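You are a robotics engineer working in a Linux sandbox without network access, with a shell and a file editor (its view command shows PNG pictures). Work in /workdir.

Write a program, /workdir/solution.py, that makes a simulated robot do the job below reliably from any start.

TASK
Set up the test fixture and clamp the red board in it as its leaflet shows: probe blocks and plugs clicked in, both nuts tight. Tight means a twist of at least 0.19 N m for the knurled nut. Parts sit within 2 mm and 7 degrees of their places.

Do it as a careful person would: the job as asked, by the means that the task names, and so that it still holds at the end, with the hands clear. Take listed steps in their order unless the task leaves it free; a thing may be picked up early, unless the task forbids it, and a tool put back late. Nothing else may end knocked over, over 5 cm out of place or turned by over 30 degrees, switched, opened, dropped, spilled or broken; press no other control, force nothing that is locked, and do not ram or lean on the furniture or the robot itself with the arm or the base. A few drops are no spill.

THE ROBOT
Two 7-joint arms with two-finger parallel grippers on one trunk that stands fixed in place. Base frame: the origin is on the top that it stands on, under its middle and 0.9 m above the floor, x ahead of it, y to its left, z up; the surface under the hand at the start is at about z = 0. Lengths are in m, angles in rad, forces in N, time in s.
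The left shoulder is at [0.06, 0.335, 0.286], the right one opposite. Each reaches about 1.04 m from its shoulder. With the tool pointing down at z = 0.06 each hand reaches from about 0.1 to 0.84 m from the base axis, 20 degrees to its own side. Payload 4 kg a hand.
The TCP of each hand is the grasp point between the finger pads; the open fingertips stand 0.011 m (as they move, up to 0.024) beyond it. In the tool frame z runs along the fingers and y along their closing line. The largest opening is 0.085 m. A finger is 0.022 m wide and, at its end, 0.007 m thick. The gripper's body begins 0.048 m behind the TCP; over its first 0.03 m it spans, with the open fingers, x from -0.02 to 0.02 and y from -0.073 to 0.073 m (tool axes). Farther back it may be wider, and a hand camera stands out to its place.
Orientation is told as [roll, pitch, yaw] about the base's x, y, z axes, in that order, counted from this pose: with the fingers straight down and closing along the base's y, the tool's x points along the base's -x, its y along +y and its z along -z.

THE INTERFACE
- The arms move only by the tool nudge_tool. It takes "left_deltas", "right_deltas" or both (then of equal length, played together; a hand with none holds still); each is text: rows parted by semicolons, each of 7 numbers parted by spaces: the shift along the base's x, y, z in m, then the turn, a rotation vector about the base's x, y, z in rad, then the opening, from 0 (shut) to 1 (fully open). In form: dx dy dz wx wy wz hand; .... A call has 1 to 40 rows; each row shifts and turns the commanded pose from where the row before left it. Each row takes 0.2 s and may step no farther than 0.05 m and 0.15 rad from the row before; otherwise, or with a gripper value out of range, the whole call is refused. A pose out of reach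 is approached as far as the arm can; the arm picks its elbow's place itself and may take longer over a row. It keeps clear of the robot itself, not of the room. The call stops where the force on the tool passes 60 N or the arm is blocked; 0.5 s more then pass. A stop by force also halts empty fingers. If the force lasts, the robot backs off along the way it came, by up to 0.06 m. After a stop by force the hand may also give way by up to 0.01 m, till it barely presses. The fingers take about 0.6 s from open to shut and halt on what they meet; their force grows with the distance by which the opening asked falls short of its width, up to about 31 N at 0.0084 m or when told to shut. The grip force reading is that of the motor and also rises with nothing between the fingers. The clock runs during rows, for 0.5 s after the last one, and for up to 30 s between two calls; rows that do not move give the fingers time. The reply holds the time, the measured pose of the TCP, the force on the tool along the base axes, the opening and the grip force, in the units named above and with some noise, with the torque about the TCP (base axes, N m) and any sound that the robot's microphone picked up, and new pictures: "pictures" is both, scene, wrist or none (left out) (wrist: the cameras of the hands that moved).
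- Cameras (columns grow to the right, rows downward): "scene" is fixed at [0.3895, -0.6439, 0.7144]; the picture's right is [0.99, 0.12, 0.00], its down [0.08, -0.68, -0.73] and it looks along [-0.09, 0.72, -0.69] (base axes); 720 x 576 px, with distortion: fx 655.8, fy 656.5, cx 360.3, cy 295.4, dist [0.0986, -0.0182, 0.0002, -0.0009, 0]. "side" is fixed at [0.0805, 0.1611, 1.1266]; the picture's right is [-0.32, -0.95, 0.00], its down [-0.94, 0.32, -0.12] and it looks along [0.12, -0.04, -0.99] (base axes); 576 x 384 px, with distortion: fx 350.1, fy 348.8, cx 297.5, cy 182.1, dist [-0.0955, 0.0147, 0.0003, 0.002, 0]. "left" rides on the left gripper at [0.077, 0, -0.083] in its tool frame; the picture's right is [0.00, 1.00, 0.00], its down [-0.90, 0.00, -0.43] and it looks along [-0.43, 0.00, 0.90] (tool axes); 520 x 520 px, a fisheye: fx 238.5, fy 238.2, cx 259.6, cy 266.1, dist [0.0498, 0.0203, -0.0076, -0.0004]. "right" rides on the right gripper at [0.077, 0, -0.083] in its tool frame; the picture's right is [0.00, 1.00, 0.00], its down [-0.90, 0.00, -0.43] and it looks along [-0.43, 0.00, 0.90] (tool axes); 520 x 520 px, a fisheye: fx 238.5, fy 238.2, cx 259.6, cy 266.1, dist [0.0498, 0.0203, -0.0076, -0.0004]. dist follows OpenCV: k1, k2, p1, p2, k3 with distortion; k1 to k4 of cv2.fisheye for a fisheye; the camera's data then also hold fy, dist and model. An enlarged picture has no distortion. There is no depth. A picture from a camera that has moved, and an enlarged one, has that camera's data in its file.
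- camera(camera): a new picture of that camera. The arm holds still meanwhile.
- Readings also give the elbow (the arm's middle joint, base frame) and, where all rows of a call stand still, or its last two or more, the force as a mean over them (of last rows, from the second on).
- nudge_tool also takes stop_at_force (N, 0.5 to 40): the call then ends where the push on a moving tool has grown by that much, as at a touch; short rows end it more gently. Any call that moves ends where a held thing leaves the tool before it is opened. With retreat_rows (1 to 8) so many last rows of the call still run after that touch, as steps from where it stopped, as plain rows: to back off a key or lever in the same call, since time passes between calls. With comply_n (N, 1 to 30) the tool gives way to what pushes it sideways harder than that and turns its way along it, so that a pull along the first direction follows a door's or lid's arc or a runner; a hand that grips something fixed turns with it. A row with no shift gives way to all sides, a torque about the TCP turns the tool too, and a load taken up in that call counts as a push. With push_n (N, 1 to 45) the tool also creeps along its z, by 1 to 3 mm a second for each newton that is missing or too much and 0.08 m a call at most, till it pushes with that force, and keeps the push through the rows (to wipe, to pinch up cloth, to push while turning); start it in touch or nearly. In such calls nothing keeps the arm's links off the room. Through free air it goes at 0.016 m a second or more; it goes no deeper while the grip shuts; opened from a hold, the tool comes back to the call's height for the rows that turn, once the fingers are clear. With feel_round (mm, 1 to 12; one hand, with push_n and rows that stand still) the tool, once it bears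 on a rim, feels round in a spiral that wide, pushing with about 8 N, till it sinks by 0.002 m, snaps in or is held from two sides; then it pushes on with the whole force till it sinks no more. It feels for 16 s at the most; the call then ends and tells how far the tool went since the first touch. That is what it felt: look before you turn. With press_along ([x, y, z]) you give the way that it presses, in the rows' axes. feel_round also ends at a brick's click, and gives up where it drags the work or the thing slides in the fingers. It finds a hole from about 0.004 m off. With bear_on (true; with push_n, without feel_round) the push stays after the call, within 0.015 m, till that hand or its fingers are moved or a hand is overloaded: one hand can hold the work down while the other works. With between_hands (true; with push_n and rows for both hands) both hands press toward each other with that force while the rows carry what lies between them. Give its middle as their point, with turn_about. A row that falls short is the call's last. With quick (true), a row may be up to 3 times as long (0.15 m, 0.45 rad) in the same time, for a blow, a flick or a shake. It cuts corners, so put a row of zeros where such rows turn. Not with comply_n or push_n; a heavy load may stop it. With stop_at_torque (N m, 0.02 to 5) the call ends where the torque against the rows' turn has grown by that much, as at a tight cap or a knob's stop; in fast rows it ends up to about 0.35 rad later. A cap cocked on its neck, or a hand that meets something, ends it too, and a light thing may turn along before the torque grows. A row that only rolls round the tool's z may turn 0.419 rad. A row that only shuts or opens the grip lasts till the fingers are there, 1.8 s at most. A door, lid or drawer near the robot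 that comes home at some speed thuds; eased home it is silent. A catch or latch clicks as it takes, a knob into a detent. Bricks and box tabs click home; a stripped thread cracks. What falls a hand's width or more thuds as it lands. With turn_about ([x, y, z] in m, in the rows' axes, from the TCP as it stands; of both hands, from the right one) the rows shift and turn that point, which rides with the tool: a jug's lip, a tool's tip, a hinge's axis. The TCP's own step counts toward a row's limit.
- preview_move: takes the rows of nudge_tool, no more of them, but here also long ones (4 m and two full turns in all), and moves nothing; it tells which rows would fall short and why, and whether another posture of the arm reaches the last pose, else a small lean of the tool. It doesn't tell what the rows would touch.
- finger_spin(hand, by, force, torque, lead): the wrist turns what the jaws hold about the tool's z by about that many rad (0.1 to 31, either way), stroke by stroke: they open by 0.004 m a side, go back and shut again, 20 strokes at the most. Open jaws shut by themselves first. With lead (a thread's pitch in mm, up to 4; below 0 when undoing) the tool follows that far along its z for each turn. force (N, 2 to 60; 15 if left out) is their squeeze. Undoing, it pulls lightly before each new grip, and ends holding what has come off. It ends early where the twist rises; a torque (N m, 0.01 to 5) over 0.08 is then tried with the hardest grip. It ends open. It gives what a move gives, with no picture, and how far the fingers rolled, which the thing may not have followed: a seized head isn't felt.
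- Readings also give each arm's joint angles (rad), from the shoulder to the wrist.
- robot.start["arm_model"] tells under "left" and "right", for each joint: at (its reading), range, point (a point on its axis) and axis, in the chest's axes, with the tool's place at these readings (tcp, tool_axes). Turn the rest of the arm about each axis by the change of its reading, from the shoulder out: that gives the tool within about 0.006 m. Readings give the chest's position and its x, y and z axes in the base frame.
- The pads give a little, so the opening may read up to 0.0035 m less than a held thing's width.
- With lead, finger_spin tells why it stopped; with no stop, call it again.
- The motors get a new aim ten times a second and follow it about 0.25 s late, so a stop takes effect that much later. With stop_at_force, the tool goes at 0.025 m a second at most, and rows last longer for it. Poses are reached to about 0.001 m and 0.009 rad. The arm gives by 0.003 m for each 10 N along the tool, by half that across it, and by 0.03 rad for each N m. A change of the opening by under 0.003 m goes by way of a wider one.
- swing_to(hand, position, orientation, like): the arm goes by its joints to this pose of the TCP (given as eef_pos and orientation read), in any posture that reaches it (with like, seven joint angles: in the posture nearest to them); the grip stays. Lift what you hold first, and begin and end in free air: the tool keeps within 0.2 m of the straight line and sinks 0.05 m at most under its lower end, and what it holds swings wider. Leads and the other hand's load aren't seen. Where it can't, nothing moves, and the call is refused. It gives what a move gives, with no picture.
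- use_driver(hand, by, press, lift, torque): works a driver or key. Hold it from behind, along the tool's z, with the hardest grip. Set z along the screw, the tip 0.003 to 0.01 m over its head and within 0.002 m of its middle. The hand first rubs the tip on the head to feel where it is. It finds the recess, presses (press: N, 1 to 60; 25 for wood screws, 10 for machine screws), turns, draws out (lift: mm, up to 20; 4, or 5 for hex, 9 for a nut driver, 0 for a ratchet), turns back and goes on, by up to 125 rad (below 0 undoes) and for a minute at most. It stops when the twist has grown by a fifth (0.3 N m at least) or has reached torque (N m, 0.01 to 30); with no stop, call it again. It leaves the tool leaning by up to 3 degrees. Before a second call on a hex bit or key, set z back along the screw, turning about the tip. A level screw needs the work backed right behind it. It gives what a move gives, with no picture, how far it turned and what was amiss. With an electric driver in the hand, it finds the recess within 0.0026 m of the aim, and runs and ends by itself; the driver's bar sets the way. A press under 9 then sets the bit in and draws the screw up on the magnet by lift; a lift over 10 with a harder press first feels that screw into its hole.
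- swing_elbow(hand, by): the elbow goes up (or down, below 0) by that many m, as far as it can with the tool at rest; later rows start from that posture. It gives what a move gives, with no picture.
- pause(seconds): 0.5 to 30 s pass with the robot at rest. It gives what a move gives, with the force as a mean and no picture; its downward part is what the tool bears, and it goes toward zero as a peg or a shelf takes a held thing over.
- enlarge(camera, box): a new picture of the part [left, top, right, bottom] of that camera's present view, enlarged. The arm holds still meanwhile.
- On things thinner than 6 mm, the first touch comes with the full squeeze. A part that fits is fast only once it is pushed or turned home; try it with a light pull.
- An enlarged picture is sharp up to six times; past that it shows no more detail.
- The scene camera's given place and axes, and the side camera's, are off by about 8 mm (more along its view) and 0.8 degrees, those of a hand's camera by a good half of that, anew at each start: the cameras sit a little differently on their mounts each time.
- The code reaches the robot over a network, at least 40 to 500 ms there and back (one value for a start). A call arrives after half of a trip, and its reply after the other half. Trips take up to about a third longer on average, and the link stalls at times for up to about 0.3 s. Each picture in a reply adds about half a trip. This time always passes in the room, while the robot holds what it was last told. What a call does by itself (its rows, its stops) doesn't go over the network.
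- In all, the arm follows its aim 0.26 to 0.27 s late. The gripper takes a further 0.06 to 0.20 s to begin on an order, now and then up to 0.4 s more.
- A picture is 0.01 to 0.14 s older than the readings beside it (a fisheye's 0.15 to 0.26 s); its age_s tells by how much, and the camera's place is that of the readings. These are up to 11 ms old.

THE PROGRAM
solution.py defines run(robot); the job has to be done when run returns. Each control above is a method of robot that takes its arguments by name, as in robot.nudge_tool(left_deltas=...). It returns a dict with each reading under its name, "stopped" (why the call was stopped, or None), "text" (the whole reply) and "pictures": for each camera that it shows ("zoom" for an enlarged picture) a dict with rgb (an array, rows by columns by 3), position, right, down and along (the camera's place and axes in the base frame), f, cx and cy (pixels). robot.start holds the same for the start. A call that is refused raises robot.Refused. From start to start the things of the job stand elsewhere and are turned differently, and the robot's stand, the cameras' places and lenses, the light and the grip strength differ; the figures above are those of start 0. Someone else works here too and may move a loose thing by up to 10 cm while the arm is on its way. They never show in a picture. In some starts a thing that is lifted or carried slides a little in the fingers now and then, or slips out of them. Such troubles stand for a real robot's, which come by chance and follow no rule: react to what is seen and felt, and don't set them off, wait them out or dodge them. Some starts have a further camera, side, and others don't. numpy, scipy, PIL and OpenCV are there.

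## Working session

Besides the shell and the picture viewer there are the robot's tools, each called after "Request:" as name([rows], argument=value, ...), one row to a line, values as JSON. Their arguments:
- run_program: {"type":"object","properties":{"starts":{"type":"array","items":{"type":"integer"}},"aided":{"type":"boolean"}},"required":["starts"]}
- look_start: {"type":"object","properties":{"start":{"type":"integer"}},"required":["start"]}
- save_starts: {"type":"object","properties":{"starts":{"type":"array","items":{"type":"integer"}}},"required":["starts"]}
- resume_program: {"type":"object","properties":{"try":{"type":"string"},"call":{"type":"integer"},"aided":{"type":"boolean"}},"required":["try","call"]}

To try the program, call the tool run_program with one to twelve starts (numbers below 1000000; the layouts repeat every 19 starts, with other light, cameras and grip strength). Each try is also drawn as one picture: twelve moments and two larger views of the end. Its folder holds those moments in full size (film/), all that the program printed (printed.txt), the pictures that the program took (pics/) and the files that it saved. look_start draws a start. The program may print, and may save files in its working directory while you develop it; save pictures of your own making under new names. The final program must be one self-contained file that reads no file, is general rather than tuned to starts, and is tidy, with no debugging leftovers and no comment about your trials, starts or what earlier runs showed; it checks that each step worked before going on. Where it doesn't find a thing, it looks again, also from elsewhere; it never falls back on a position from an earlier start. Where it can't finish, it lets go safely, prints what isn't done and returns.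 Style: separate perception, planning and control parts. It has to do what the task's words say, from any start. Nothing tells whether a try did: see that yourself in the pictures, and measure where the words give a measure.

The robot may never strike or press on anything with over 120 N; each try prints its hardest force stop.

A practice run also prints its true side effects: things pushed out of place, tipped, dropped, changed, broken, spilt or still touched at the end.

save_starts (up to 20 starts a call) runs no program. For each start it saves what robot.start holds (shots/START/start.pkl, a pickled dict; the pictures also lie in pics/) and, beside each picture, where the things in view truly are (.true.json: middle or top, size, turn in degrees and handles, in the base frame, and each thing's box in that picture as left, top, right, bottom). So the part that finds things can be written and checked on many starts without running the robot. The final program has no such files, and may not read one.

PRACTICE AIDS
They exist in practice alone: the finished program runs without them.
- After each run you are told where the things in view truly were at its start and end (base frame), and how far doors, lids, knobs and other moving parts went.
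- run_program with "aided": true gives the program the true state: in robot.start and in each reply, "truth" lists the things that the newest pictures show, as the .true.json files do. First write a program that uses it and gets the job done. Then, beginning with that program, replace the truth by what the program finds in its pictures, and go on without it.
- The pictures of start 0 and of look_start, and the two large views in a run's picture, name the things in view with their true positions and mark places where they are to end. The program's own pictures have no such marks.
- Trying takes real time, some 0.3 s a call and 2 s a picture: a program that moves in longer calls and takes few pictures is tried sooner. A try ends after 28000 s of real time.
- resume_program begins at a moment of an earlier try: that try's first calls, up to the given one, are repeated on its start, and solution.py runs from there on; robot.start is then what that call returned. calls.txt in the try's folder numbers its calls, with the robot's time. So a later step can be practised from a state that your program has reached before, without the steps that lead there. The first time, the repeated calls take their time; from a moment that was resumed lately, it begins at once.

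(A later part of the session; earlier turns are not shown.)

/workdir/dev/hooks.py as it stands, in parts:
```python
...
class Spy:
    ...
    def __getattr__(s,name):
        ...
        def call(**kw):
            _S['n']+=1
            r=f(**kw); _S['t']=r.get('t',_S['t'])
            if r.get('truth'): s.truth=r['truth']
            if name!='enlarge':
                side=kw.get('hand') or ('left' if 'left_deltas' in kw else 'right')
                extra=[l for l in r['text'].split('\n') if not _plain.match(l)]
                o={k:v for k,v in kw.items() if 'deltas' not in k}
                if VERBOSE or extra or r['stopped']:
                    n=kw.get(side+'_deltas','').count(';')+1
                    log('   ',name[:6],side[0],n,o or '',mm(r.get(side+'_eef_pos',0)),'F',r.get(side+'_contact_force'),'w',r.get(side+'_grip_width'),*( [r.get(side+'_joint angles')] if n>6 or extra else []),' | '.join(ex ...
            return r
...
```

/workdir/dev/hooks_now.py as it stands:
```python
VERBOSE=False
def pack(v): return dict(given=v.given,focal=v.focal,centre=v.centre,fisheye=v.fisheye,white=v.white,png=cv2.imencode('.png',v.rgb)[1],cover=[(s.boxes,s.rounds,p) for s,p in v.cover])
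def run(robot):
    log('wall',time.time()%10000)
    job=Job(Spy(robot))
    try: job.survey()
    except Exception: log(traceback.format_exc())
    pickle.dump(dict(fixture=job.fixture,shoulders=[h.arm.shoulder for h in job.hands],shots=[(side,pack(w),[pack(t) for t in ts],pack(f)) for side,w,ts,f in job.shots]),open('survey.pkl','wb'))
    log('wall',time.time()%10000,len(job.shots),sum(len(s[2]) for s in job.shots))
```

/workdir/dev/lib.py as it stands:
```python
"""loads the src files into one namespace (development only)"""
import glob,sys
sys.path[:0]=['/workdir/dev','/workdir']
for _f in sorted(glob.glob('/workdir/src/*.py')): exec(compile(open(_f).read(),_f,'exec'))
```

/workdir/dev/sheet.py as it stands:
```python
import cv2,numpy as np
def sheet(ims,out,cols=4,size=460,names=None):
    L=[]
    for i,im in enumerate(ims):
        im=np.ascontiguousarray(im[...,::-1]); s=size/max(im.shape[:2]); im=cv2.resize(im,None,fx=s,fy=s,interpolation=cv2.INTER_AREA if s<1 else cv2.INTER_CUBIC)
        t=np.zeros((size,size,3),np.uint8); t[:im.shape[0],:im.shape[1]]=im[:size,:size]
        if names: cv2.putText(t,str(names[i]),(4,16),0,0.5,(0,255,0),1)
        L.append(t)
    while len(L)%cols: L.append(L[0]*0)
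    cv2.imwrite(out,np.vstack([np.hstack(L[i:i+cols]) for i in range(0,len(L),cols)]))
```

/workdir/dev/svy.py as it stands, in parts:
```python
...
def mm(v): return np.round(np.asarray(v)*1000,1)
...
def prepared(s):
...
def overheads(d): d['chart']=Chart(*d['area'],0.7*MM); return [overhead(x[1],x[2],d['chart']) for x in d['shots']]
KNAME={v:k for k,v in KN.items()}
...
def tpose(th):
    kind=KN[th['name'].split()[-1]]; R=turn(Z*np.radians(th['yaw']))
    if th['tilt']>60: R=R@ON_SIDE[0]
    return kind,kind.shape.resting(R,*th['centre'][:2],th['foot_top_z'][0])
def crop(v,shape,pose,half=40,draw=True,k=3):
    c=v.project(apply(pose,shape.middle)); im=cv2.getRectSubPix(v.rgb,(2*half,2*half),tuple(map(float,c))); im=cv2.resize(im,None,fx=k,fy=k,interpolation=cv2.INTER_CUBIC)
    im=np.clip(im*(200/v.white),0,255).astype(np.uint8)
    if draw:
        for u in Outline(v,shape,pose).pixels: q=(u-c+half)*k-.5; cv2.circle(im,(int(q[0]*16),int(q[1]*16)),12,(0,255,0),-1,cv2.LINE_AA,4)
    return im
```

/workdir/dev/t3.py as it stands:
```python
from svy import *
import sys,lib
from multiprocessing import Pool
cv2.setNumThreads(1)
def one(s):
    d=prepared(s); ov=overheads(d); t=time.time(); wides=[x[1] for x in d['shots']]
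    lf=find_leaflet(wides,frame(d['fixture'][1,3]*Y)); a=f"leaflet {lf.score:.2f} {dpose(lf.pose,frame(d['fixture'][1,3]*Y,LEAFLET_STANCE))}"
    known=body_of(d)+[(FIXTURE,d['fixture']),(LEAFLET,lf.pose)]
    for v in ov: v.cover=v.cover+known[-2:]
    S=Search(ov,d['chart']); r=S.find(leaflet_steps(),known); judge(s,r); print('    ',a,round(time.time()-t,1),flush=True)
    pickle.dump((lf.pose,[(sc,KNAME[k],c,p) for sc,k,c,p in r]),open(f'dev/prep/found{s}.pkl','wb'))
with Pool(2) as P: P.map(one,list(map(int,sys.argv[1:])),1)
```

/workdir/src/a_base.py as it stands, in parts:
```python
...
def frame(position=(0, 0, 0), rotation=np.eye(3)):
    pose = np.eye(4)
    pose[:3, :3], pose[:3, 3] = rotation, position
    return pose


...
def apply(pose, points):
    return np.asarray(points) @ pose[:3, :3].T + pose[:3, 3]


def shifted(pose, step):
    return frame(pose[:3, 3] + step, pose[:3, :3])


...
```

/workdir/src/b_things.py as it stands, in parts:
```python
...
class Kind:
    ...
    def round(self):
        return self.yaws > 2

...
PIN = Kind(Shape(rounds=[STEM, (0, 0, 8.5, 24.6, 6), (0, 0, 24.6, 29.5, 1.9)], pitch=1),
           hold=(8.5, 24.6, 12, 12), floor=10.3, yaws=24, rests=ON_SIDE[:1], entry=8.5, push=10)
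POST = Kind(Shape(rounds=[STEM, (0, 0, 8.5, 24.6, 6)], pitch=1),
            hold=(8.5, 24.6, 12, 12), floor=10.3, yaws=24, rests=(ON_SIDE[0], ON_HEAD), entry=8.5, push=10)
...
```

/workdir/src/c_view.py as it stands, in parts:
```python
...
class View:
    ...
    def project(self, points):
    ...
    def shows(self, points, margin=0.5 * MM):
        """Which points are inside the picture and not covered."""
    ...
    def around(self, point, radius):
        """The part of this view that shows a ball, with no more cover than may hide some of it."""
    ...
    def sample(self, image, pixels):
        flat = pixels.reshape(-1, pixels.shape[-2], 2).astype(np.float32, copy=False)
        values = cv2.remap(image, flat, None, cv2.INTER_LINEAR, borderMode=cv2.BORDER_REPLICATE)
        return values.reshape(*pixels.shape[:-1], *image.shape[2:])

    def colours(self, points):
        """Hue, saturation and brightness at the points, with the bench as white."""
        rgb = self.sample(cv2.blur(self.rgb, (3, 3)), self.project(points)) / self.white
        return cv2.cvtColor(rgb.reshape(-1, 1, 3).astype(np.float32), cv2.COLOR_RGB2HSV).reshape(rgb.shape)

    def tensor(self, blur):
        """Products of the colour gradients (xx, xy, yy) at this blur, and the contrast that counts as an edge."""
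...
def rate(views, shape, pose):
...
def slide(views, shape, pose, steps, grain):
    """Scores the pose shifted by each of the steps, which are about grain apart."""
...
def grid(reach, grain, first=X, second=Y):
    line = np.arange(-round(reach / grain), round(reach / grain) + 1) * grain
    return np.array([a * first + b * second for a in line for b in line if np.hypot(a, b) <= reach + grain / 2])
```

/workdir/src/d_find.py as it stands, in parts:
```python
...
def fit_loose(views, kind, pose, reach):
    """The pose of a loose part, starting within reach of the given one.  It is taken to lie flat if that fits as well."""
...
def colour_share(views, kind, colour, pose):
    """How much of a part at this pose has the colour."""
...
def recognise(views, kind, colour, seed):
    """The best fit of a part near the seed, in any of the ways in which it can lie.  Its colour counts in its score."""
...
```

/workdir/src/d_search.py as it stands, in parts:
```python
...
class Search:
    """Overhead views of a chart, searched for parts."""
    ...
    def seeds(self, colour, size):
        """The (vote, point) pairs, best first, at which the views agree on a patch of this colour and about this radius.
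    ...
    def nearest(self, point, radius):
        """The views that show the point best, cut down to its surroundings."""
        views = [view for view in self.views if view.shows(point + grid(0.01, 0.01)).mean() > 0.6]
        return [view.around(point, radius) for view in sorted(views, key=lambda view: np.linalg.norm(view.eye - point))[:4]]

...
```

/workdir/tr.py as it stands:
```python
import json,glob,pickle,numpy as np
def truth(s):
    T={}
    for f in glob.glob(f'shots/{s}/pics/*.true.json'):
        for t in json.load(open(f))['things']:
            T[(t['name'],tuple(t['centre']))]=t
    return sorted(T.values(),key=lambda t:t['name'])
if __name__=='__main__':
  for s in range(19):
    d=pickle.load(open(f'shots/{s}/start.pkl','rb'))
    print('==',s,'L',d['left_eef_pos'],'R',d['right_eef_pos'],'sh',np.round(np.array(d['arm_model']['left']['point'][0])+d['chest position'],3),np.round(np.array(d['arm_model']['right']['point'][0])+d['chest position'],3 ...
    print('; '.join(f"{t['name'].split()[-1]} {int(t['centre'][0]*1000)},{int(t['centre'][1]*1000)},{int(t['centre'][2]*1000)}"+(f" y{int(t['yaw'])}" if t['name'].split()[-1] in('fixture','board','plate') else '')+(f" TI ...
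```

```bash
cd /workdir && for d in runs/014_* runs/015_*; do echo "$d $(tail -n +2 $d/out.txt | cut -c1-220 | tr '\n' '|')"; done; export OMP_NUM_THREADS=1; time python3 dev/t3.py 1 2 3 4 5 7 9 11 12 13 14 15 16 17 18
```

```text
runs/014_start1 [2 8s]     camera r 1 {'camera': 'right'} 0 F None w None None taken|[11 14s]     camera r 1 {'camera': 'right'} 0 F None w None None taken|[20 19s]     camera r 1 {'camera': 'right'} 0 F None w None None taken|[29 24s]     camera r 1 {'camera': 'left'} 0 F None w None None taken|[36 27s]     camera r 1 {'camera': 'left'} 0 F None w None None taken|[45 32s]     camera r 1 {'camera': 'left'} 0 F None w None None taken|[52 36s]     camera r 1 {'camera': 'left'} 0 F None w None None taken|[62 48s]     camera r 1 {'camera': 'left'} 0 F None w None None taken|[69 48s] wall 7299.399716377258 8 44|
runs/014_start16 [2 8s]     camera r 1 {'camera': 'left'} 0 F None w None None taken|[9 10s]     camera r 1 {'camera': 'left'} 0 F None w None None taken|[17 17s]     camera r 1 {'camera': 'left'} 0 F None w None None taken|[27 25s]     camera r 1 {'camera': 'left'} 0 F None w None None taken|[36 28s]     camera r 1 {'camera': 'left'} 0 F None w None None taken|[45 31s]     camera r 1 {'camera': 'left'} 0 F None w None None taken|[54 35s]     camera r 1 {'camera': 'left'} 0 F None w None None taken|[63 42s]     camera r 1 {'camera': 'right'} 0 F None w None None taken|[68 42s] wall 7320.656992435455 8 42|
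runs/014_start2 [2 8s]     camera r 1 {'camera': 'left'} 0 F None w None None taken|[9 13s]     camera r 1 {'camera': 'left'} 0 F None w None None taken|[19 21s]     camera r 1 {'camera': 'left'} 0 F None w None None taken|[29 35s]     camera r 1 {'camera': 'left'} 0 F None w None None taken|[38 42s]     camera r 1 {'camera': 'left'} 0 F None w None None taken|[47 49s]     camera r 1 {'camera': 'right'} 0 F None w None None taken|[56 55s]     camera r 1 {'camera': 'right'} 0 F None w None None taken|[65 60s]     camera r 1 {'camera': 'right'} 0 F None w None None taken|[70 60s] wall 7335.747658252716 8 44|
runs/014_start3 [2 7s]     camera r 1 {'camera': 'right'} 0 F None w None None taken|[11 14s]     camera r 1 {'camera': 'right'} 0 F None w None None taken|[20 19s]     camera r 1 {'camera': 'right'} 0 F None w None None taken|[29 24s]     camera r 1 {'camera': 'left'} 0 F None w None None taken|[38 27s]     camera r 1 {'camera': 'left'} 0 F None w None None taken|[47 32s]     camera r 1 {'camera': 'left'} 0 F None w None None taken|[54 39s]     camera r 1 {'camera': 'left'} 0 F None w None None taken|[64 46s]     camera r 1 {'camera': 'left'} 0 F None w None None taken|[71 46s] wall 7333.569014549255 8 46|
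runs/014_start4 [2 7s]     camera r 1 {'camera': 'right'} 0 F None w None None taken|[11 16s]     camera r 1 {'camera': 'right'} 0 F None w None None taken|[20 19s]     camera r 1 {'camera': 'right'} 0 F None w None None taken|[27 23s]     camera r 1 {'camera': 'left'} 0 F None w None None taken|[34 26s]     camera r 1 {'camera': 'left'} 0 F None w None None taken|[41 30s]     camera r 1 {'camera': 'left'} 0 F None w None None taken|[50 36s]     camera r 1 {'camera': 'left'} 0 F None w None None taken|[59 41s]     camera r 1 {'camera': 'left'} 0 F None w None None taken|[66 41s] wall 7291.964594125748 8 42|
runs/014_start5 [2 8s]     camera r 1 {'camera': 'left'} 0 F None w None None taken|[9 15s]     camera r 1 {'camera': 'left'} 0 F None w None None taken|[17 25s]     camera r 1 {'camera': 'left'} 0 F None w None None taken|[27 36s]     camera r 1 {'camera': 'left'} 0 F None w None None taken|[36 44s]     camera r 1 {'camera': 'left'} 0 F None w None None taken|[45 51s]     camera r 1 {'camera': 'left'} 0 F None w None None taken|[54 59s]     camera r 1 {'camera': 'left'} 0 F None w None None taken|[63 66s]     camera r 1 {'camera': 'left'} 0 F None w None None taken|[70 66s] wall 7324.073763132095 8 44|
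runs/014_start7 [2 8s]     camera r 1 {'camera': 'left'} 0 F None w None None taken|[9 13s]     camera r 1 {'camera': 'left'} 0 F None w None None taken|[16 19s]     camera r 1 {'camera': 'left'} 0 F None w None None taken|[23 25s]     camera r 1 {'camera': 'left'} 0 F None w None None taken|[34 42s]     camera r 1 {'camera': 'left'} 0 F None w None None taken|[44 53s]     camera r 1 {'camera': 'right'} 0 F None w None None taken|[53 62s]     camera r 1 {'camera': 'right'} 0 F None w None None taken|[62 68s]     camera r 1 {'camera': 'right'} 0 F None w None None taken|[67 68s] wall 7341.857760429382 8 40|
runs/014_start9 [2 8s]     camera r 1 {'camera': 'left'} 0 F None w None None taken|[9 14s]     camera r 1 {'camera': 'left'} 0 F None w None None taken|[19 24s]     camera r 1 {'camera': 'left'} 0 F None w None None taken|[29 38s]     camera r 1 {'camera': 'left'} 0 F None w None None taken|[38 46s]     camera r 1 {'camera': 'left'} 0 F None w None None taken|[47 53s]     camera r 1 {'camera': 'right'} 0 F None w None None taken|[56 61s]     camera r 1 {'camera': 'right'} 0 F None w None None taken|[65 67s]     camera r 1 {'camera': 'right'} 0 F None w None None taken|[70 67s] wall 7316.162702560425 8 44|
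runs/015_start11 [2 6s]     camera r 1 {'camera': 'right'} 0 F None w None None taken|[12 17s]     camera r 1 {'camera': 'right'} 0 F None w None None taken|[19 21s]     camera r 1 {'camera': 'left'} 0 F None w None None taken|[26 25s]     camera r 1 {'camera': 'left'} 0 F None w None None taken|[36 29s]     camera r 1 {'camera': 'left'} 0 F None w None None taken|[45 35s]     camera r 1 {'camera': 'left'} 0 F None w None None taken|[54 39s]     camera r 1 {'camera': 'left'} 0 F None w None None taken|[61 39s] wall 7587.526963233948 7 38|
runs/015_start12 [2 6s]     camera r 1 {'camera': 'right'} 0 F None w None None taken|[11 17s]     camera r 1 {'camera': 'right'} 0 F None w None None taken|[20 22s]     camera r 1 {'camera': 'left'} 0 F None w None None taken|[27 28s]     camera r 1 {'camera': 'left'} 0 F None w None None taken|[37 34s]     camera r 1 {'camera': 'left'} 0 F None w None None taken|[46 40s]     camera r 1 {'camera': 'left'} 0 F None w None None taken|[55 46s]     camera r 1 {'camera': 'left'} 0 F None w None None taken|[64 50s]     camera r 1 {'camera': 'left'} 0 F None w None None taken|[71 50s] wall 7627.758933544159 8 46|
runs/015_start13 [2 8s]     camera r 1 {'camera': 'left'} 0 F None w None None taken|[9 12s]     camera r 1 {'camera': 'left'} 0 F None w None None taken|[17 20s]     camera r 1 {'camera': 'left'} 0 F None w None None taken|[26 25s]     camera r 1 {'camera': 'left'} 0 F None w None None taken|[35 30s]     camera r 1 {'camera': 'left'} 0 F None w None None taken|[44 34s]     camera r 1 {'camera': 'left'} 0 F None w None None taken|[53 38s]     camera r 1 {'camera': 'left'} 0 F None w None None taken|[62 46s]     camera r 1 {'camera': 'right'} 0 F None w None None taken|[67 46s] wall 7641.239430189133 8 42|
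runs/015_start14 [2 8s]     camera r 1 {'camera': 'left'} 0 F None w None None taken|[9 11s]     camera r 1 {'camera': 'left'} 0 F None w None None taken|[17 18s]     camera r 1 {'camera': 'left'} 0 F None w None None taken|[27 24s]     camera r 1 {'camera': 'left'} 0 F None w None None taken|[36 28s]     camera r 1 {'camera': 'left'} 0 F None w None None taken|[45 31s]     camera r 1 {'camera': 'left'} 0 F None w None None taken|[54 35s]     camera r 1 {'camera': 'left'} 0 F None w None None taken|[63 38s]     camera r 1 {'camera': 'left'} 0 F None w None None taken|[70 38s] wall 7632.875292062759 8 44|
runs/015_start15 [2 8s]     camera r 1 {'camera': 'left'} 0 F None w None None taken|[9 13s]     camera r 1 {'camera': 'left'} 0 F None w None None taken|[19 21s]     camera r 1 {'camera': 'left'} 0 F None w None None taken|[29 34s]     camera r 1 {'camera': 'left'} 0 F None w None None taken|[38 40s]     camera r 1 {'camera': 'left'} 0 F None w None None taken|[47 47s]     camera r 1 {'camera': 'right'} 0 F None w None None taken|[56 53s]     camera r 1 {'camera': 'right'} 0 F None w None None taken|[65 58s]     camera r 1 {'camera': 'right'} 0 F None w None None taken|[70 58s] wall 7628.989302873611 8 44|
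runs/015_start17 [2 7s]     camera r 1 {'camera': 'left'} 0 F None w None None taken|[9 12s]     camera r 1 {'camera': 'left'} 0 F None w None None taken|[17 20s]     camera r 1 {'camera': 'left'} 0 F None w None None taken|[26 26s]     camera r 1 {'camera': 'left'} 0 F None w None None taken|[35 30s]     camera r 1 {'camera': 'left'} 0 F None w None None taken|[44 34s]     camera r 1 {'camera': 'left'} 0 F None w None None taken|[53 38s]     camera r 1 {'camera': 'left'} 0 F None w None None taken|[62 47s]     camera r 1 {'camera': 'right'} 0 F None w None None taken|[67 47s] wall 7604.504378318787 8 42|
runs/015_start18 [2 7s]     camera r 1 {'camera': 'left'} 0 F None w None None taken|[9 11s]     camera r 1 {'camera': 'left'} 0 F None w None None taken|[18 17s]     camera r 1 {'camera': 'left'} 0 F None w None None taken|[27 23s]     camera r 1 {'camera': 'left'} 0 F None w None None taken|[36 30s]     camera r 1 {'camera': 'left'} 0 F None w None None taken|[46 39s]     camera r 1 {'camera': 'left'} 0 F None w None None taken|[55 45s] wall 7615.727090120316 6 34|
2 sleeve 0.76; block 0.71; nut 0.70; block 0.70; block 0.69; sleeve 0.67; nut 0.63; block 0.59; plug 0.57; pin 0.56; pin 0.55; board 0.55; post 0.53; post 0.52; <white plug 0.44 [ 172 -192   15] t0>; <black sleeve 0.42 [273 406  10] t103>; <black sleeve 0.38 [271 321   8] t90>; <white plug 0.31 [587 355  15] t180> | MISSED [('pressure plate', [0.587, -0.19, 0.026])]
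     leaflet 0.50 [572.1  20.6   5.2] [-0.1 -0.9  2. ] 19.7
1 board 0.71; sleeve 0.68; block 0.67; nut 0.64; block 0.64; <white plug 0.63 [109  -4  15] t0>; block 0.60; nut 0.60; block 0.59; plug 0.59; sleeve 0.58; plate 0.55; pin 0.54; <white post 0.47 [ 221 -250   47] t87>; pin 0.44; post 0.40; <steel pin 0.37 [ 300 -134    6] t90>; <steel pin 0.36 [ 329 -242   60] t95>; <black sleeve 0.33 [262 520  15] t108>; <white post 0.33 [105 -15  29] t88>; <white post 0.31 [105 -15  29] t89>; <black sleeve 0.31 [271 423   8] t90> | MISSED [('support post', [0.194, 0.528, 0.012])]
     leaflet 0.45 [581.4  92.7   4.3] [ 0.2 -1.  -1.8] 23.3
3 sleeve 0.84; nut 0.75; block 0.74; block 0.73; block 0.72; block 0.68; nut 0.68; sleeve 0.68; board 0.65; post 0.56; pin 0.56; post 0.53; pin 0.52; plug 0.52; <white plug 0.49 [159 -30  15] t0>; <black sleeve 0.36 [273 509  17] t102>; <black sleeve 0.35 [270 423   8] t90> | MISSED [('pressure plate', [0.504, -0.103, 0.026])]
     leaflet 0.52 [556.6  59.3   4.5] [-0.  -0.8 -7.1] 17.4
4 sleeve 0.73; nut 0.65; board 0.64; nut 0.63; block 0.58; block 0.54; plug 0.53; block 0.52; post 0.52; pin 0.52; sleeve 0.51; pin 0.48; <white plug 0.48 [ 327 -273   15] t0>; plate 0.47; block 0.44; post 0.40; <red block 0.39 [185 -64   3] t10>; <steel pin 0.34 [ 329 -336   20] t87>; <red block 0.34 [196  30   2] t12>; <black sleeve 0.32 [281 397  10] t98>; <black sleeve 0.30 [276 287  13] t109>; <white post 0.30 [572 282   6] t90>; <red block 0.28 [153   9   6] t21> | MISSED []
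     leaflet 0.46 [565.1 -53.3   3.3] [0.2 1.  2.4] 26.9
5 sleeve 0.85; block 0.82; sleeve 0.80; board 0.76; block 0.74; block 0.72; nut 0.68; plate 0.65; nut 0.64; pin 0.62; block 0.62; pin 0.62; plug 0.55; post 0.52; <white plug 0.49 [124 253  15] t0>; <black sleeve 0.43 [271 421  11] t96>; post 0.43; <black sleeve 0.39 [272 507  11] t107>; <black sleeve 0.39 [419 497  12] t96>; <steel pin 0.38 [ 304 -127    6] t90>; <steel pin 0.35 [294 -74  10] t105>; <black sleeve 0.33 [ 252 -107   10] t100>; <white post 0.32 [128 256   6] t90>; <steel pin 0.31 [314 529   7] t100> | MISSED []
     leaflet 0.55 [574.1  -1.4   6. ] [-0.   1.2  3.2] 24.0
7 sleeve 0.84; block 0.78; block 0.76; sleeve 0.69; block 0.68; plug 0.68; block 0.68; nut 0.62; nut 0.62; board 0.61; pin 0.61; pin 0.60; post 0.57; post 0.53; plate 0.52; <white plug 0.49 [191 -32  15] t0>; <black sleeve 0.35 [314 341  16] t93>; <black sleeve 0.31 [228 379  23] t94>; <black sleeve 0.29 [221 251   8] t90> | MISSED []
     leaflet 0.53 [521.7  44.5   5.2] [ 0.1 -0.7 -7.3] 19.2
11 sleeve 0.75; sleeve 0.70; nut 0.68; block 0.67; block 0.67; board 0.66; nut 0.64; block 0.64; plug 0.61; pin 0.58; post 0.57; pin 0.56; block 0.55; <white plug 0.53 [172 -59  15] t0>; post 0.51; plate 0.51 | MISSED []
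     leaflet 0.49 [531.4  41.6   3.8] [ 0.2 -0.9 -3.3] 15.6
9 sleeve 0.79; sleeve 0.74; block 0.71; block 0.71; block 0.70; nut 0.68; nut 0.67; block 0.66; pin 0.61; board 0.61; plug 0.56; pin 0.54; <white plug 0.47 [ 287 -328   15] t0>; post 0.45; <black sleeve 0.43 [271 310   8] t90>; post 0.41; <black sleeve 0.38 [276 428  20] t98>; <steel pin 0.33 [ 331 -335   21] t93>; <white post 0.31 [ 284 -324    6] t90>; <white post 0.31 [ 288 -323   33] t93> | MISSED [('pressure plate', [0.426, -0.165, 0.026])]
     leaflet 0.54 [543.   67.    4.4] [-0.  -0.6  1.9] 25.4
13 sleeve 0.66; block 0.66; block 0.66; block 0.62; sleeve 0.62; block 0.61; board 0.61; nut 0.60; nut 0.59; plug 0.58; pin 0.57; <white plug 0.54 [171 -90  15] t0>; pin 0.52; post 0.47; post 0.44; <black sleeve 0.37 [420 496  11] t98>; <black sleeve 0.33 [364 441   8] t90>; <black sleeve 0.32 [272 422   8] t90>; <black sleeve 0.31 [273 520   8] t90> | MISSED [('pressure plate', [0.449, -0.039, 0.026])]
     leaflet 0.51 [570.3 -14.4   5.5] [-0.1 -0.7 -6.2] 20.0
12 nut 0.63; block 0.63; nut 0.60; sleeve 0.59; block 0.57; sleeve 0.57; block 0.56; board 0.55; plug 0.54; block 0.53; post 0.49 [[-2.   1.5  0.5] yaw0 tilt 12/0]; pin 0.49; <white plug 0.47 [ 328 -191   15] t0>; post 0.46; pin 0.46; <black sleeve 0.32 [260 292   8] t90>; <black sleeve 0.31 [254 414  10] t106> | MISSED [('pressure plate', [0.441, -0.141, 0.026])]
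     leaflet 0.44 [574.5 -35.9   2.6] [ 0.2 -1.3  1.4] 24.4
15 sleeve 0.80; sleeve 0.76; block 0.70; block 0.68; nut 0.67; board 0.65; block 0.64; nut 0.61; plug 0.59; pin 0.59; plate 0.58; block 0.57; pin 0.56; <white plug 0.55 [186 -76  15] t0>; post 0.51; post 0.50; <steel pin 0.41 [ 199 -347    9] t92>; <black sleeve 0.37 [278 292   8] t90>; <steel pin 0.33 [ 232 -235    6] t90>; <steel pin 0.32 [ 480 -333    6] t90>; <steel pin 0.32 [ 334 -336   16] t92>; <steel pin 0.31 [ 244 -187    8] t103> | MISSED []
     leaflet 0.51 [569.6 -98.4   4.1] [0.3 0.9 3.4] 19.4
14 nut 0.69; block 0.68; board 0.66; sleeve 0.64; plug 0.63; block 0.57; pin 0.57; <white plug 0.56 [221 -73  15] t0>; nut 0.55; block 0.55; sleeve 0.54; pin 0.52; block 0.51; plate 0.50; post 0.46; post 0.41; <white post 0.37 [618 417   6] t90>; <steel pin 0.31 [ 376 -105    6] t90>; <black sleeve 0.31 [272 422   8] t90>; <white post 0.30 [228 -68  21] t89>; <white post 0.28 [211 -80  25] t96> | MISSED []
     leaflet 0.46 [580.3 -17.1   5.9] [ 0.   0.8 -3.1] 20.2
16 sleeve 0.70; block 0.68; block 0.67; sleeve 0.64; plug 0.64; nut 0.64; block 0.62; nut 0.60; pin 0.59; pin 0.58; block 0.57; post 0.55; board 0.54; post 0.54; <white plug 0.53 [159 226  15] t0>; plate 0.46; <black sleeve 0.31 [272 421   8] t90>; <black sleeve 0.30 [272 522   8] t90> | MISSED []
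     leaflet 0.45 [548.4  63.7   4. ] [ 0.  -0.3 -9.4] 14.9
17 nut 0.74; block 0.69; sleeve 0.69; sleeve 0.68; block 0.68; block 0.68; nut 0.67; block 0.63; pin 0.62; pin 0.59; plug 0.55; <white plug 0.55 [157 100  15] t0>; post 0.52; post 0.49; <black sleeve 0.40 [413 497  13] t99>; <black sleeve 0.33 [272 422   8] t90>; board 0.31 [[ 0.7  1.6 -6.1] yaw3 tilt 5/17]; <white post 0.30 [168 106  11] t0>; <black sleeve 0.30 [272 520   8] t90>; <steel pin 0.29 [314 531   6] t90> | MISSED [('pressure plate', [0.481, -0.038, 0.026])]
     leaflet 0.52 [565.3 115.5   5. ] [-0.  -0.9  3.7] 27.7
18 block 0.78; block 0.73; block 0.71; nut 0.71; sleeve 0.67; sleeve 0.65; nut 0.64; block 0.64; board 0.57; pin 0.55; pin 0.55; post 0.54; post 0.53; plug 0.51; <white plug 0.49 [ 77 101  15] t0>; plate 0.45 | MISSED []
     leaflet 0.50 [448.3  10.5   4.3] [-0.  -0.3 10.3] 30.2
real	3m33.230s
user	6m27.901s
sys	0m11.459s
```

```bash
cd /workdir && sed -i "s/if name!='enlarge':/if name not in('enlarge','camera'):/" dev/hooks.py && cat > dev/t4.py <<'E'
from svy import *
from sheet import sheet
ims=[];names=[]
for s in (2,3,9,17):
    d=prepared(s); ov=overheads(d); t=[t for t in truth(s) if 'plate' in t['name']][0]; k,p=tpose(t)
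    S=Search(ov,d['chart']); vs=S.nearest(apply(p,k.core),0.14)
    for v in vs[:3]: ims.append(crop(v,k.shape,p,half=190,draw=False,k=1)); names.append(s)
    while len(ims)%3: ims.append(ims[-1]*0); names.append('')
    c=apply(p,k.core)
    print(s,mm(c),round(fit_loose(vs,k,p,0.003).score,2),[(col,sz,[(round(float(v),3),mm(q-c).astype(int).tolist(),i) for i,(v,q) in enumerate(S.seeds(col,sz)) if np.linalg.norm((q-c)[:2])<0.04][:2]) for col,sz in(('dark',.018),('black',.018),('black',.012))])
sheet(ims,'dev/a.png',cols=6,size=260,names=names)
E
OMP_NUM_THREADS=1 python3 dev/t4.py
```

```text
2 [ 587.  -190.    40.8] 0.44 [('dark', 0.018, [(0.146, [-10, 0, -3], 10), (0.132, [23, 0, -10], 13)]), ('black', 0.018, [(0.14, [-10, 0, -3], 9), (0.127, [19, 2, -3], 13)]), ('black', 0.012, [(0.176, [-14, -1, -3], 6), (0.16, [19, 0, 3], 11)])]
3 [ 504.  -103.    40.8] 0.52 [('dark', 0.018, [(0.153, [-9, -2, -10], 14), (0.148, [18, 2, -3], 15)]), ('black', 0.018, [(0.119, [-11, 2, -3], 12), (0.118, [18, 4, -3], 13)]), ('black', 0.012, [(0.142, [-15, -2, -10], 12), (0.111, [24, 0, -3], 20)])]
9 [ 426.  -165.    40.8] 0.5 [('dark', 0.018, [(0.149, [3, 16, -3], 11), (0.14, [0, -12, 3], 13)]), ('black', 0.018, [(0.15, [5, 14, -10], 12)]), ('black', 0.012, [(0.152, [1, 16, -10], 11), (0.093, [0, -12, -34], 24)])]
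17 [481.  -38.   40.8] 0.55 [('dark', 0.018, [(0.155, [16, 6, -3], 10), (0.151, [-11, -2, -3], 11)]), ('black', 0.018, [(0.135, [-9, -4, -10], 11)]), ('black', 0.012, [(0.151, [-15, -8, -3], 8), (0.13, [22, 4, -10], 13)])]
```

View /workdir/dev/a.png

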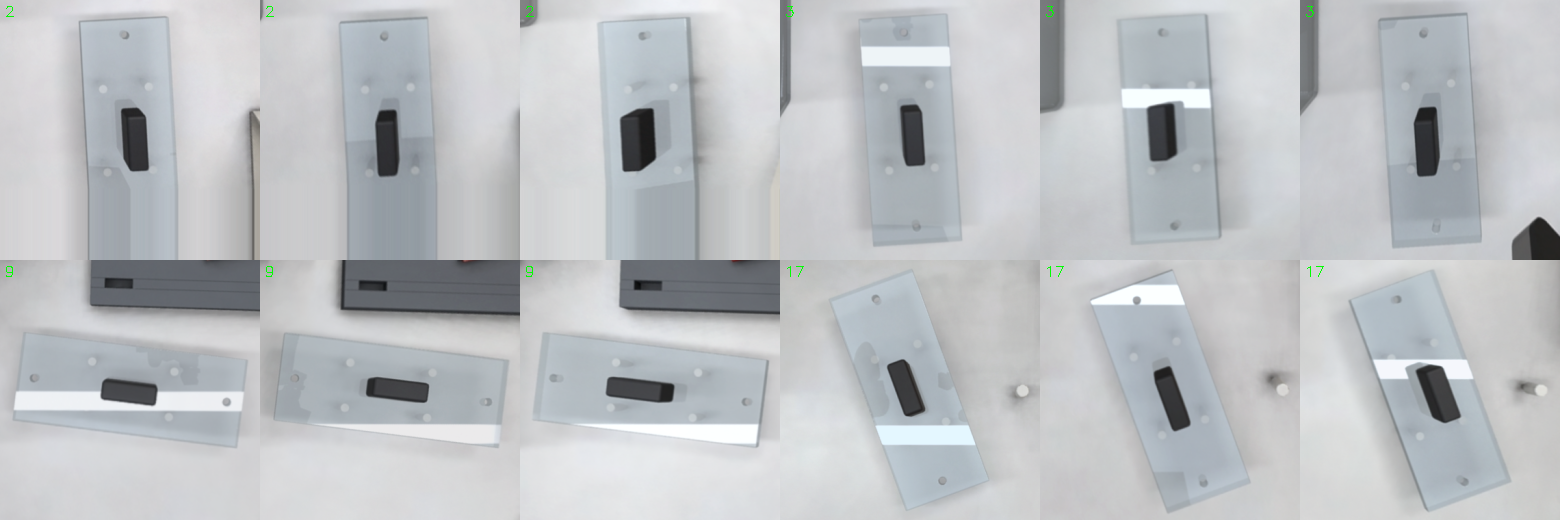

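```bash
cd /workdir && cat > dev/t4.py <<'E'
from svy import *
from sheet import sheet
for s in (2,3,6,9,10,12,13,17,18):
    d=prepared(s); t=[t for t in truth(s) if 'plate' in t['name']][0]; k,p=tpose(t)
    pts=apply(p,np.array([(x,y,0.03) for x in np.linspace(-.09,.09,10) for y in(-.03,.03)]))
    ben=apply(p,np.array([(x,y,0.0) for x in np.linspace(-.09,.09,10) for y in(-.075,.075)]))
    W=sorted([x[1] for x in d['shots']],key=lambda v:np.linalg.norm(v.eye-p[:3,3]))[:3]
    print(s,[(np.median(v.colours(pts),0).round(2).tolist(),np.median(v.colours(ben),0).round(2).tolist()) for v in W if v.shows(pts).mean()>.5][:2])
ims=[];names=[]
for s,name,k0 in ((1,'post',1),(17,'board',0)):
    d=prepared(s); ov=overheads(d); t=[t for t in truth(s) if name in t['name']][k0]; k,p=tpose(t); print(t['centre'])
    S=Search(ov,d['chart']); vs=S.nearest(apply(p,k.core),0.14)
    for v in vs[:3]: ims.append(crop(v,k.shape,p,half=130 if s==17 else 50,draw=False,k=1)); names.append(s)
    if s==1:
        c=apply(p,k.core); print([(round(float(v),3),mm(q-c).astype(int).tolist(),i) for i,(v,q) in enumerate(S.seeds('pale',.009)) if np.linalg.norm((q-c)[:2])<0.04], recognise(S.nearest(c,.04),POST,'white',c).score, [(round(float(v),3),mm(q).astype(int).tolist()) for v,q in S.seeds('pale',.009)[:22]])
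sheet(ims,'dev/a.png',cols=6,size=260,names=names)
E
OMP_NUM_THREADS=1 python3 dev/t4.py | sed 's/0000000[0-9]*//g;s/9999999[0-9]*//g' | cut -c1-900
```

```text
2 [([207.77000427246094, 0.07, 0.949999988079071], [268.5, 0.00, 1.100000023841858]), ([206.02999877929688, 0.07999999821186066, 0.8899999856948853], [230.57000732421875, 0.00, 1.0499999523162842])]
3 [([205.89999389648438, 0.07, 0.9599999785423279], [225.64999389648438, 0.01, 1.0800000429153442]), ([203.3300018310547, 0.07999999821186066, 0.9700000286102295], [213.97000122070312, 0.02, 1.0700000524520874])]
6 [([206.0500030517578, 0.09000000357627869, 0.9700000286102295], [211.19000244140625, 0.02, 1.1100000143051147]), ([202.33999633789062, 0.07, 0.9300000071525574], [163.77000427246094, 0.00, 1.0700000524520874])]
9 [([207.64999389648438, 0.07, 0.949999988079071], [235.77999877929688, 0.01, 1.0700000524520874]), ([202.88999938964844, 0.07, 0.9599999785423279], [211.11000061035156, 0.00, 1.0700000524520874])]
10 [([206.7100067138672, 0.07, 0.9399999976158142], [244.7100067138672, 0.0, 1.0]), ([207.10000610351562, 0.07, 0.9300000071525574], [223.6300048828125, 0.00, 1.0099999904632568])]
12 [([207.58999633789062, 0.07999999821186066, 0.9700000286102295], [220.1999969482422, 0.01, 1.1100000143051147]), ([201.4199981689453, 0.05999999865889549, 0.9399999976158142], [141.25999450683594, 0.00, 1.100000023841858])]
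13 [([207.13999938964844, 0.09000000357627869, 0.949999988079071], [217.8800048828125, 0.01, 1.090000033378601]), ([206.99000549316406, 0.07999999821186066, 0.9599999785423279], [218.97000122070312, 0.00, 1.0800000429153442])]
17 [([205.27000427246094, 0.07999999821186066, 0.9900000095367432], [196.3000030517578, 0.00, 1.0499999523162842]), ([210.02999877929688, 0.09000000357627869, 0.9599999785423279], [223.94000244140625, 0.00, 1.0299999713897705])]
18 [([199.6699981689453, 0.05999999865889549, 0.8999999761581421], [196.8699951171875, 0.00, 1.0]), ([209.44000244140625, 0.1, 0.8999999761581421], [220.6199951171875, 0.03, 1.0099999904632568])]
[0.194, 0.528, 0.012]
[(0.297, [0, 5, 2], 0), (0.096, [25, 24, 59], 39), (0.078, [-24, -11, 59], 61), (0.045, [-3, -22, 74], 132), (0.029, [11, -36, 59], 217)] 0.23143411822334756 [(0.297, [194, 533, 18]), (0.268, [135, 491, 18]), (0.255, [440, 230, 24]), (0.254, [419, -50, 30]), (0.207, [602, -46, 24]), (0.171, [217, -241, 44]), (0.163, [-42, 602, 6]), (0.161, [469, -69, 18]), (0.159, [618, -88, 24]), (0.158, [333, -220, 6]), (0.157, [263, -14, 24]), (0.157, [551, -27, 18]), (0.155, [404, -92, 24]), (0.155, [263, 0, 24]), (0.153, [614, -6, 30]), (0.153, [469, -27, 18]), (0.15, [572, 85, 6]), (0.148, [551, -69, 18]), (0.136, [639, 375, 44]), (0.135, [404, -8, 24]), (0.134, [581, 293, 18]), (0.128, [114, -21, 30])]
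[0.206, -0.081, 0.019]
```

View /workdir/dev/a.png

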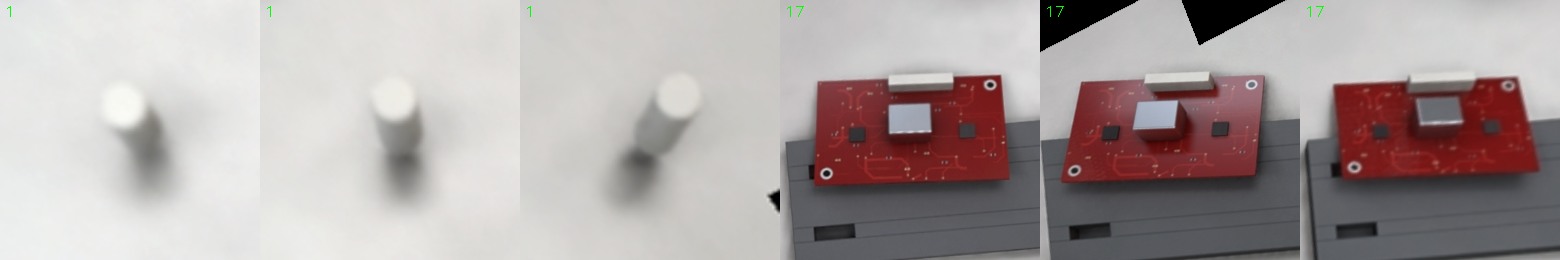

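```bash
cd /workdir && cat > dev/t4.py <<'E'
from svy import *
from multiprocessing import Pool
cv2.setNumThreads(1)
def one(s):
    d=prepared(s); ov=overheads(d); out=[]
    for t in truth(s):
        if t['name'].split()[-1] not in('pin','post') or t['tilt']: continue
        k,p=tpose(t); c=apply(p,k.core)
        vs=[v.around(c,0.045) for v in sorted([v for v in ov if v.shows(c+grid(.01,.01)).mean()>.6],key=lambda v:np.linalg.norm(v.eye-c))[:4]]
        f=fit_loose(vs,k,p,0.003); p=f.pose
        a=np.linspace(0,6.28,12); top=apply(p,np.c_[.004*np.cos(a),.004*np.sin(a),0*a+.0246]); ring=apply(p,np.c_[.025*np.cos(a),.025*np.sin(a),0*a])
        r=np.array([np.median(v.sample(v.rgb,v.project(top)),0)/np.median(v.sample(v.rgb,v.project(ring)),0) for v in vs]); r=np.median(r,0)
        out.append((KNAME[k],s,f.score,rate(vs,PIN.shape,p).score-rate(vs,POST.shape,p).score,r.mean(),(r[0]-r[2])/r.mean(),colour_share(vs,k,'white',p),colour_share(vs,k,'steel',p)))
    return out
with Pool(2) as P: R=sum(P.map(one,range(19),1),[])
for n in('pin','post'):
    A=np.array([r[2:] for r in R if r[0]==n]); print(n,len(A),'score, pin-post, bright, warm, white, steel'); print(np.percentile(A,[0,5,50,95,100],axis=0).round(3))
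E
OMP_NUM_THREADS=1 python3 dev/t4.py
```

```text
pin 37 score, pin-post, bright, warm, white, steel
[[ 0.45 -0.05  0.61 -0.11  0.    0.61]
 [ 0.48 -0.04  0.71 -0.09  0.    0.73]
 [ 0.56  0.01  0.93 -0.05  0.02  0.9 ]
 [ 0.61  0.04  1.1  -0.01  0.17  0.99]
 [ 0.62  0.04  1.14 -0.01  0.28  0.99]]
post 36 score, pin-post, bright, warm, white, steel
[[ 0.4  -0.13  1.01 -0.07  0.4   0.  ]
 [ 0.41 -0.12  1.02 -0.    0.47  0.  ]
 [ 0.53 -0.1   1.09  0.02  0.7   0.13]
 [ 0.56 -0.07  1.22  0.03  0.91  0.35]
 [ 0.6  -0.07  1.25  0.04  0.98  0.51]]
```

```bash
cd /workdir && cat > dev/t4.py <<'E'
from svy import *
import lib
s=1
d=prepared(s); ov=overheads(d); t=[t for t in truth(s) if 'post' in t['name']][1]; k,p=tpose(t); S=Search(ov,d['chart'])
seed=S.seeds('pale',.009)[0][1]; vs=S.nearest(seed,.04); print(fit_loose(vs,k,p,.003).score,len(vs))
for lev in(0,.013):
    q=frame([*seed[:2],lev]); st=grid(.011,.0016); sc=slide(vs[:3],k.shape,q,st,.0016); q=shifted(q,st[sc.argmax()]); print(lev,sc.max(),mm(q[:3,3]-p[:3,3]),colour_share(vs,k,'white',q),fit_loose(vs,k,q,0).score)
print(recognise(vs,k,'white',seed).score)
E
OMP_NUM_THREADS=1 python3 dev/t4.py
```

```text
0.41554162437650743 4
0 0.5307498631938812 [11.8  5.2  1. ] 0.981651376146789 0.23073312319311928
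0.013 0.34485131145948433 [11.8  5.2 14. ] 0.963302752293578 0.16008311249311233
0.27672394407946177
```

```bash
cd /workdir && cat >> dev/t4.py <<'E'
st=grid(.016,.0016); sc=slide(vs[:3],k.shape,p,st,.0016); im=np.zeros((21,21)); im[tuple((np.round(st[:,:2]/.0016).astype(int)+10).T)]=sc; print((im[::2,::2]*100).astype(int)); print([round(v.tensor(1.0)[1],4) for v in vs])
from sheet import sheet
ims=[]
for v in vs[:3]:
    T,th=v.tensor(1.0); g=np.sqrt(T[...,0]+T[...,2])/th; ims+= [v.rgb, np.dstack([(g*g/(2+g*g)*255).astype(np.uint8)]*3)]
sheet(ims,'dev/a.png',cols=6,size=220)
E
OMP_NUM_THREADS=1 python3 dev/t4.py | tail -12
```

```text
[[ 0  0  0  0  1  1  2  0  0  0  0]
 [ 0  0  0  1  5 11  5  7  8  0  0]
 [ 0  1  2  7 12 10  5  4  8  7  0]
 [ 0  2  6  6 10  9  8  4  3 14  0]
 [ 0  4  9  5  7 27 38  8  3 14 16]
 [ 1  7 13  6  6 23 46 11  6 14 18]
 [ 3  7 16 12  7 22 45 28  7 16 17]
 [ 0  6 13 20 18 25 43 37 20 15  0]
 [ 0  4  8 26 31 29 44 49 26 14  0]
 [ 0  0  9 25 26 22 34 46 23  0  0]
 [ 0  0  0  0 18 12 26  0  0  0  0]]
[0.008, 0.008, 0.008, 0.008]
```

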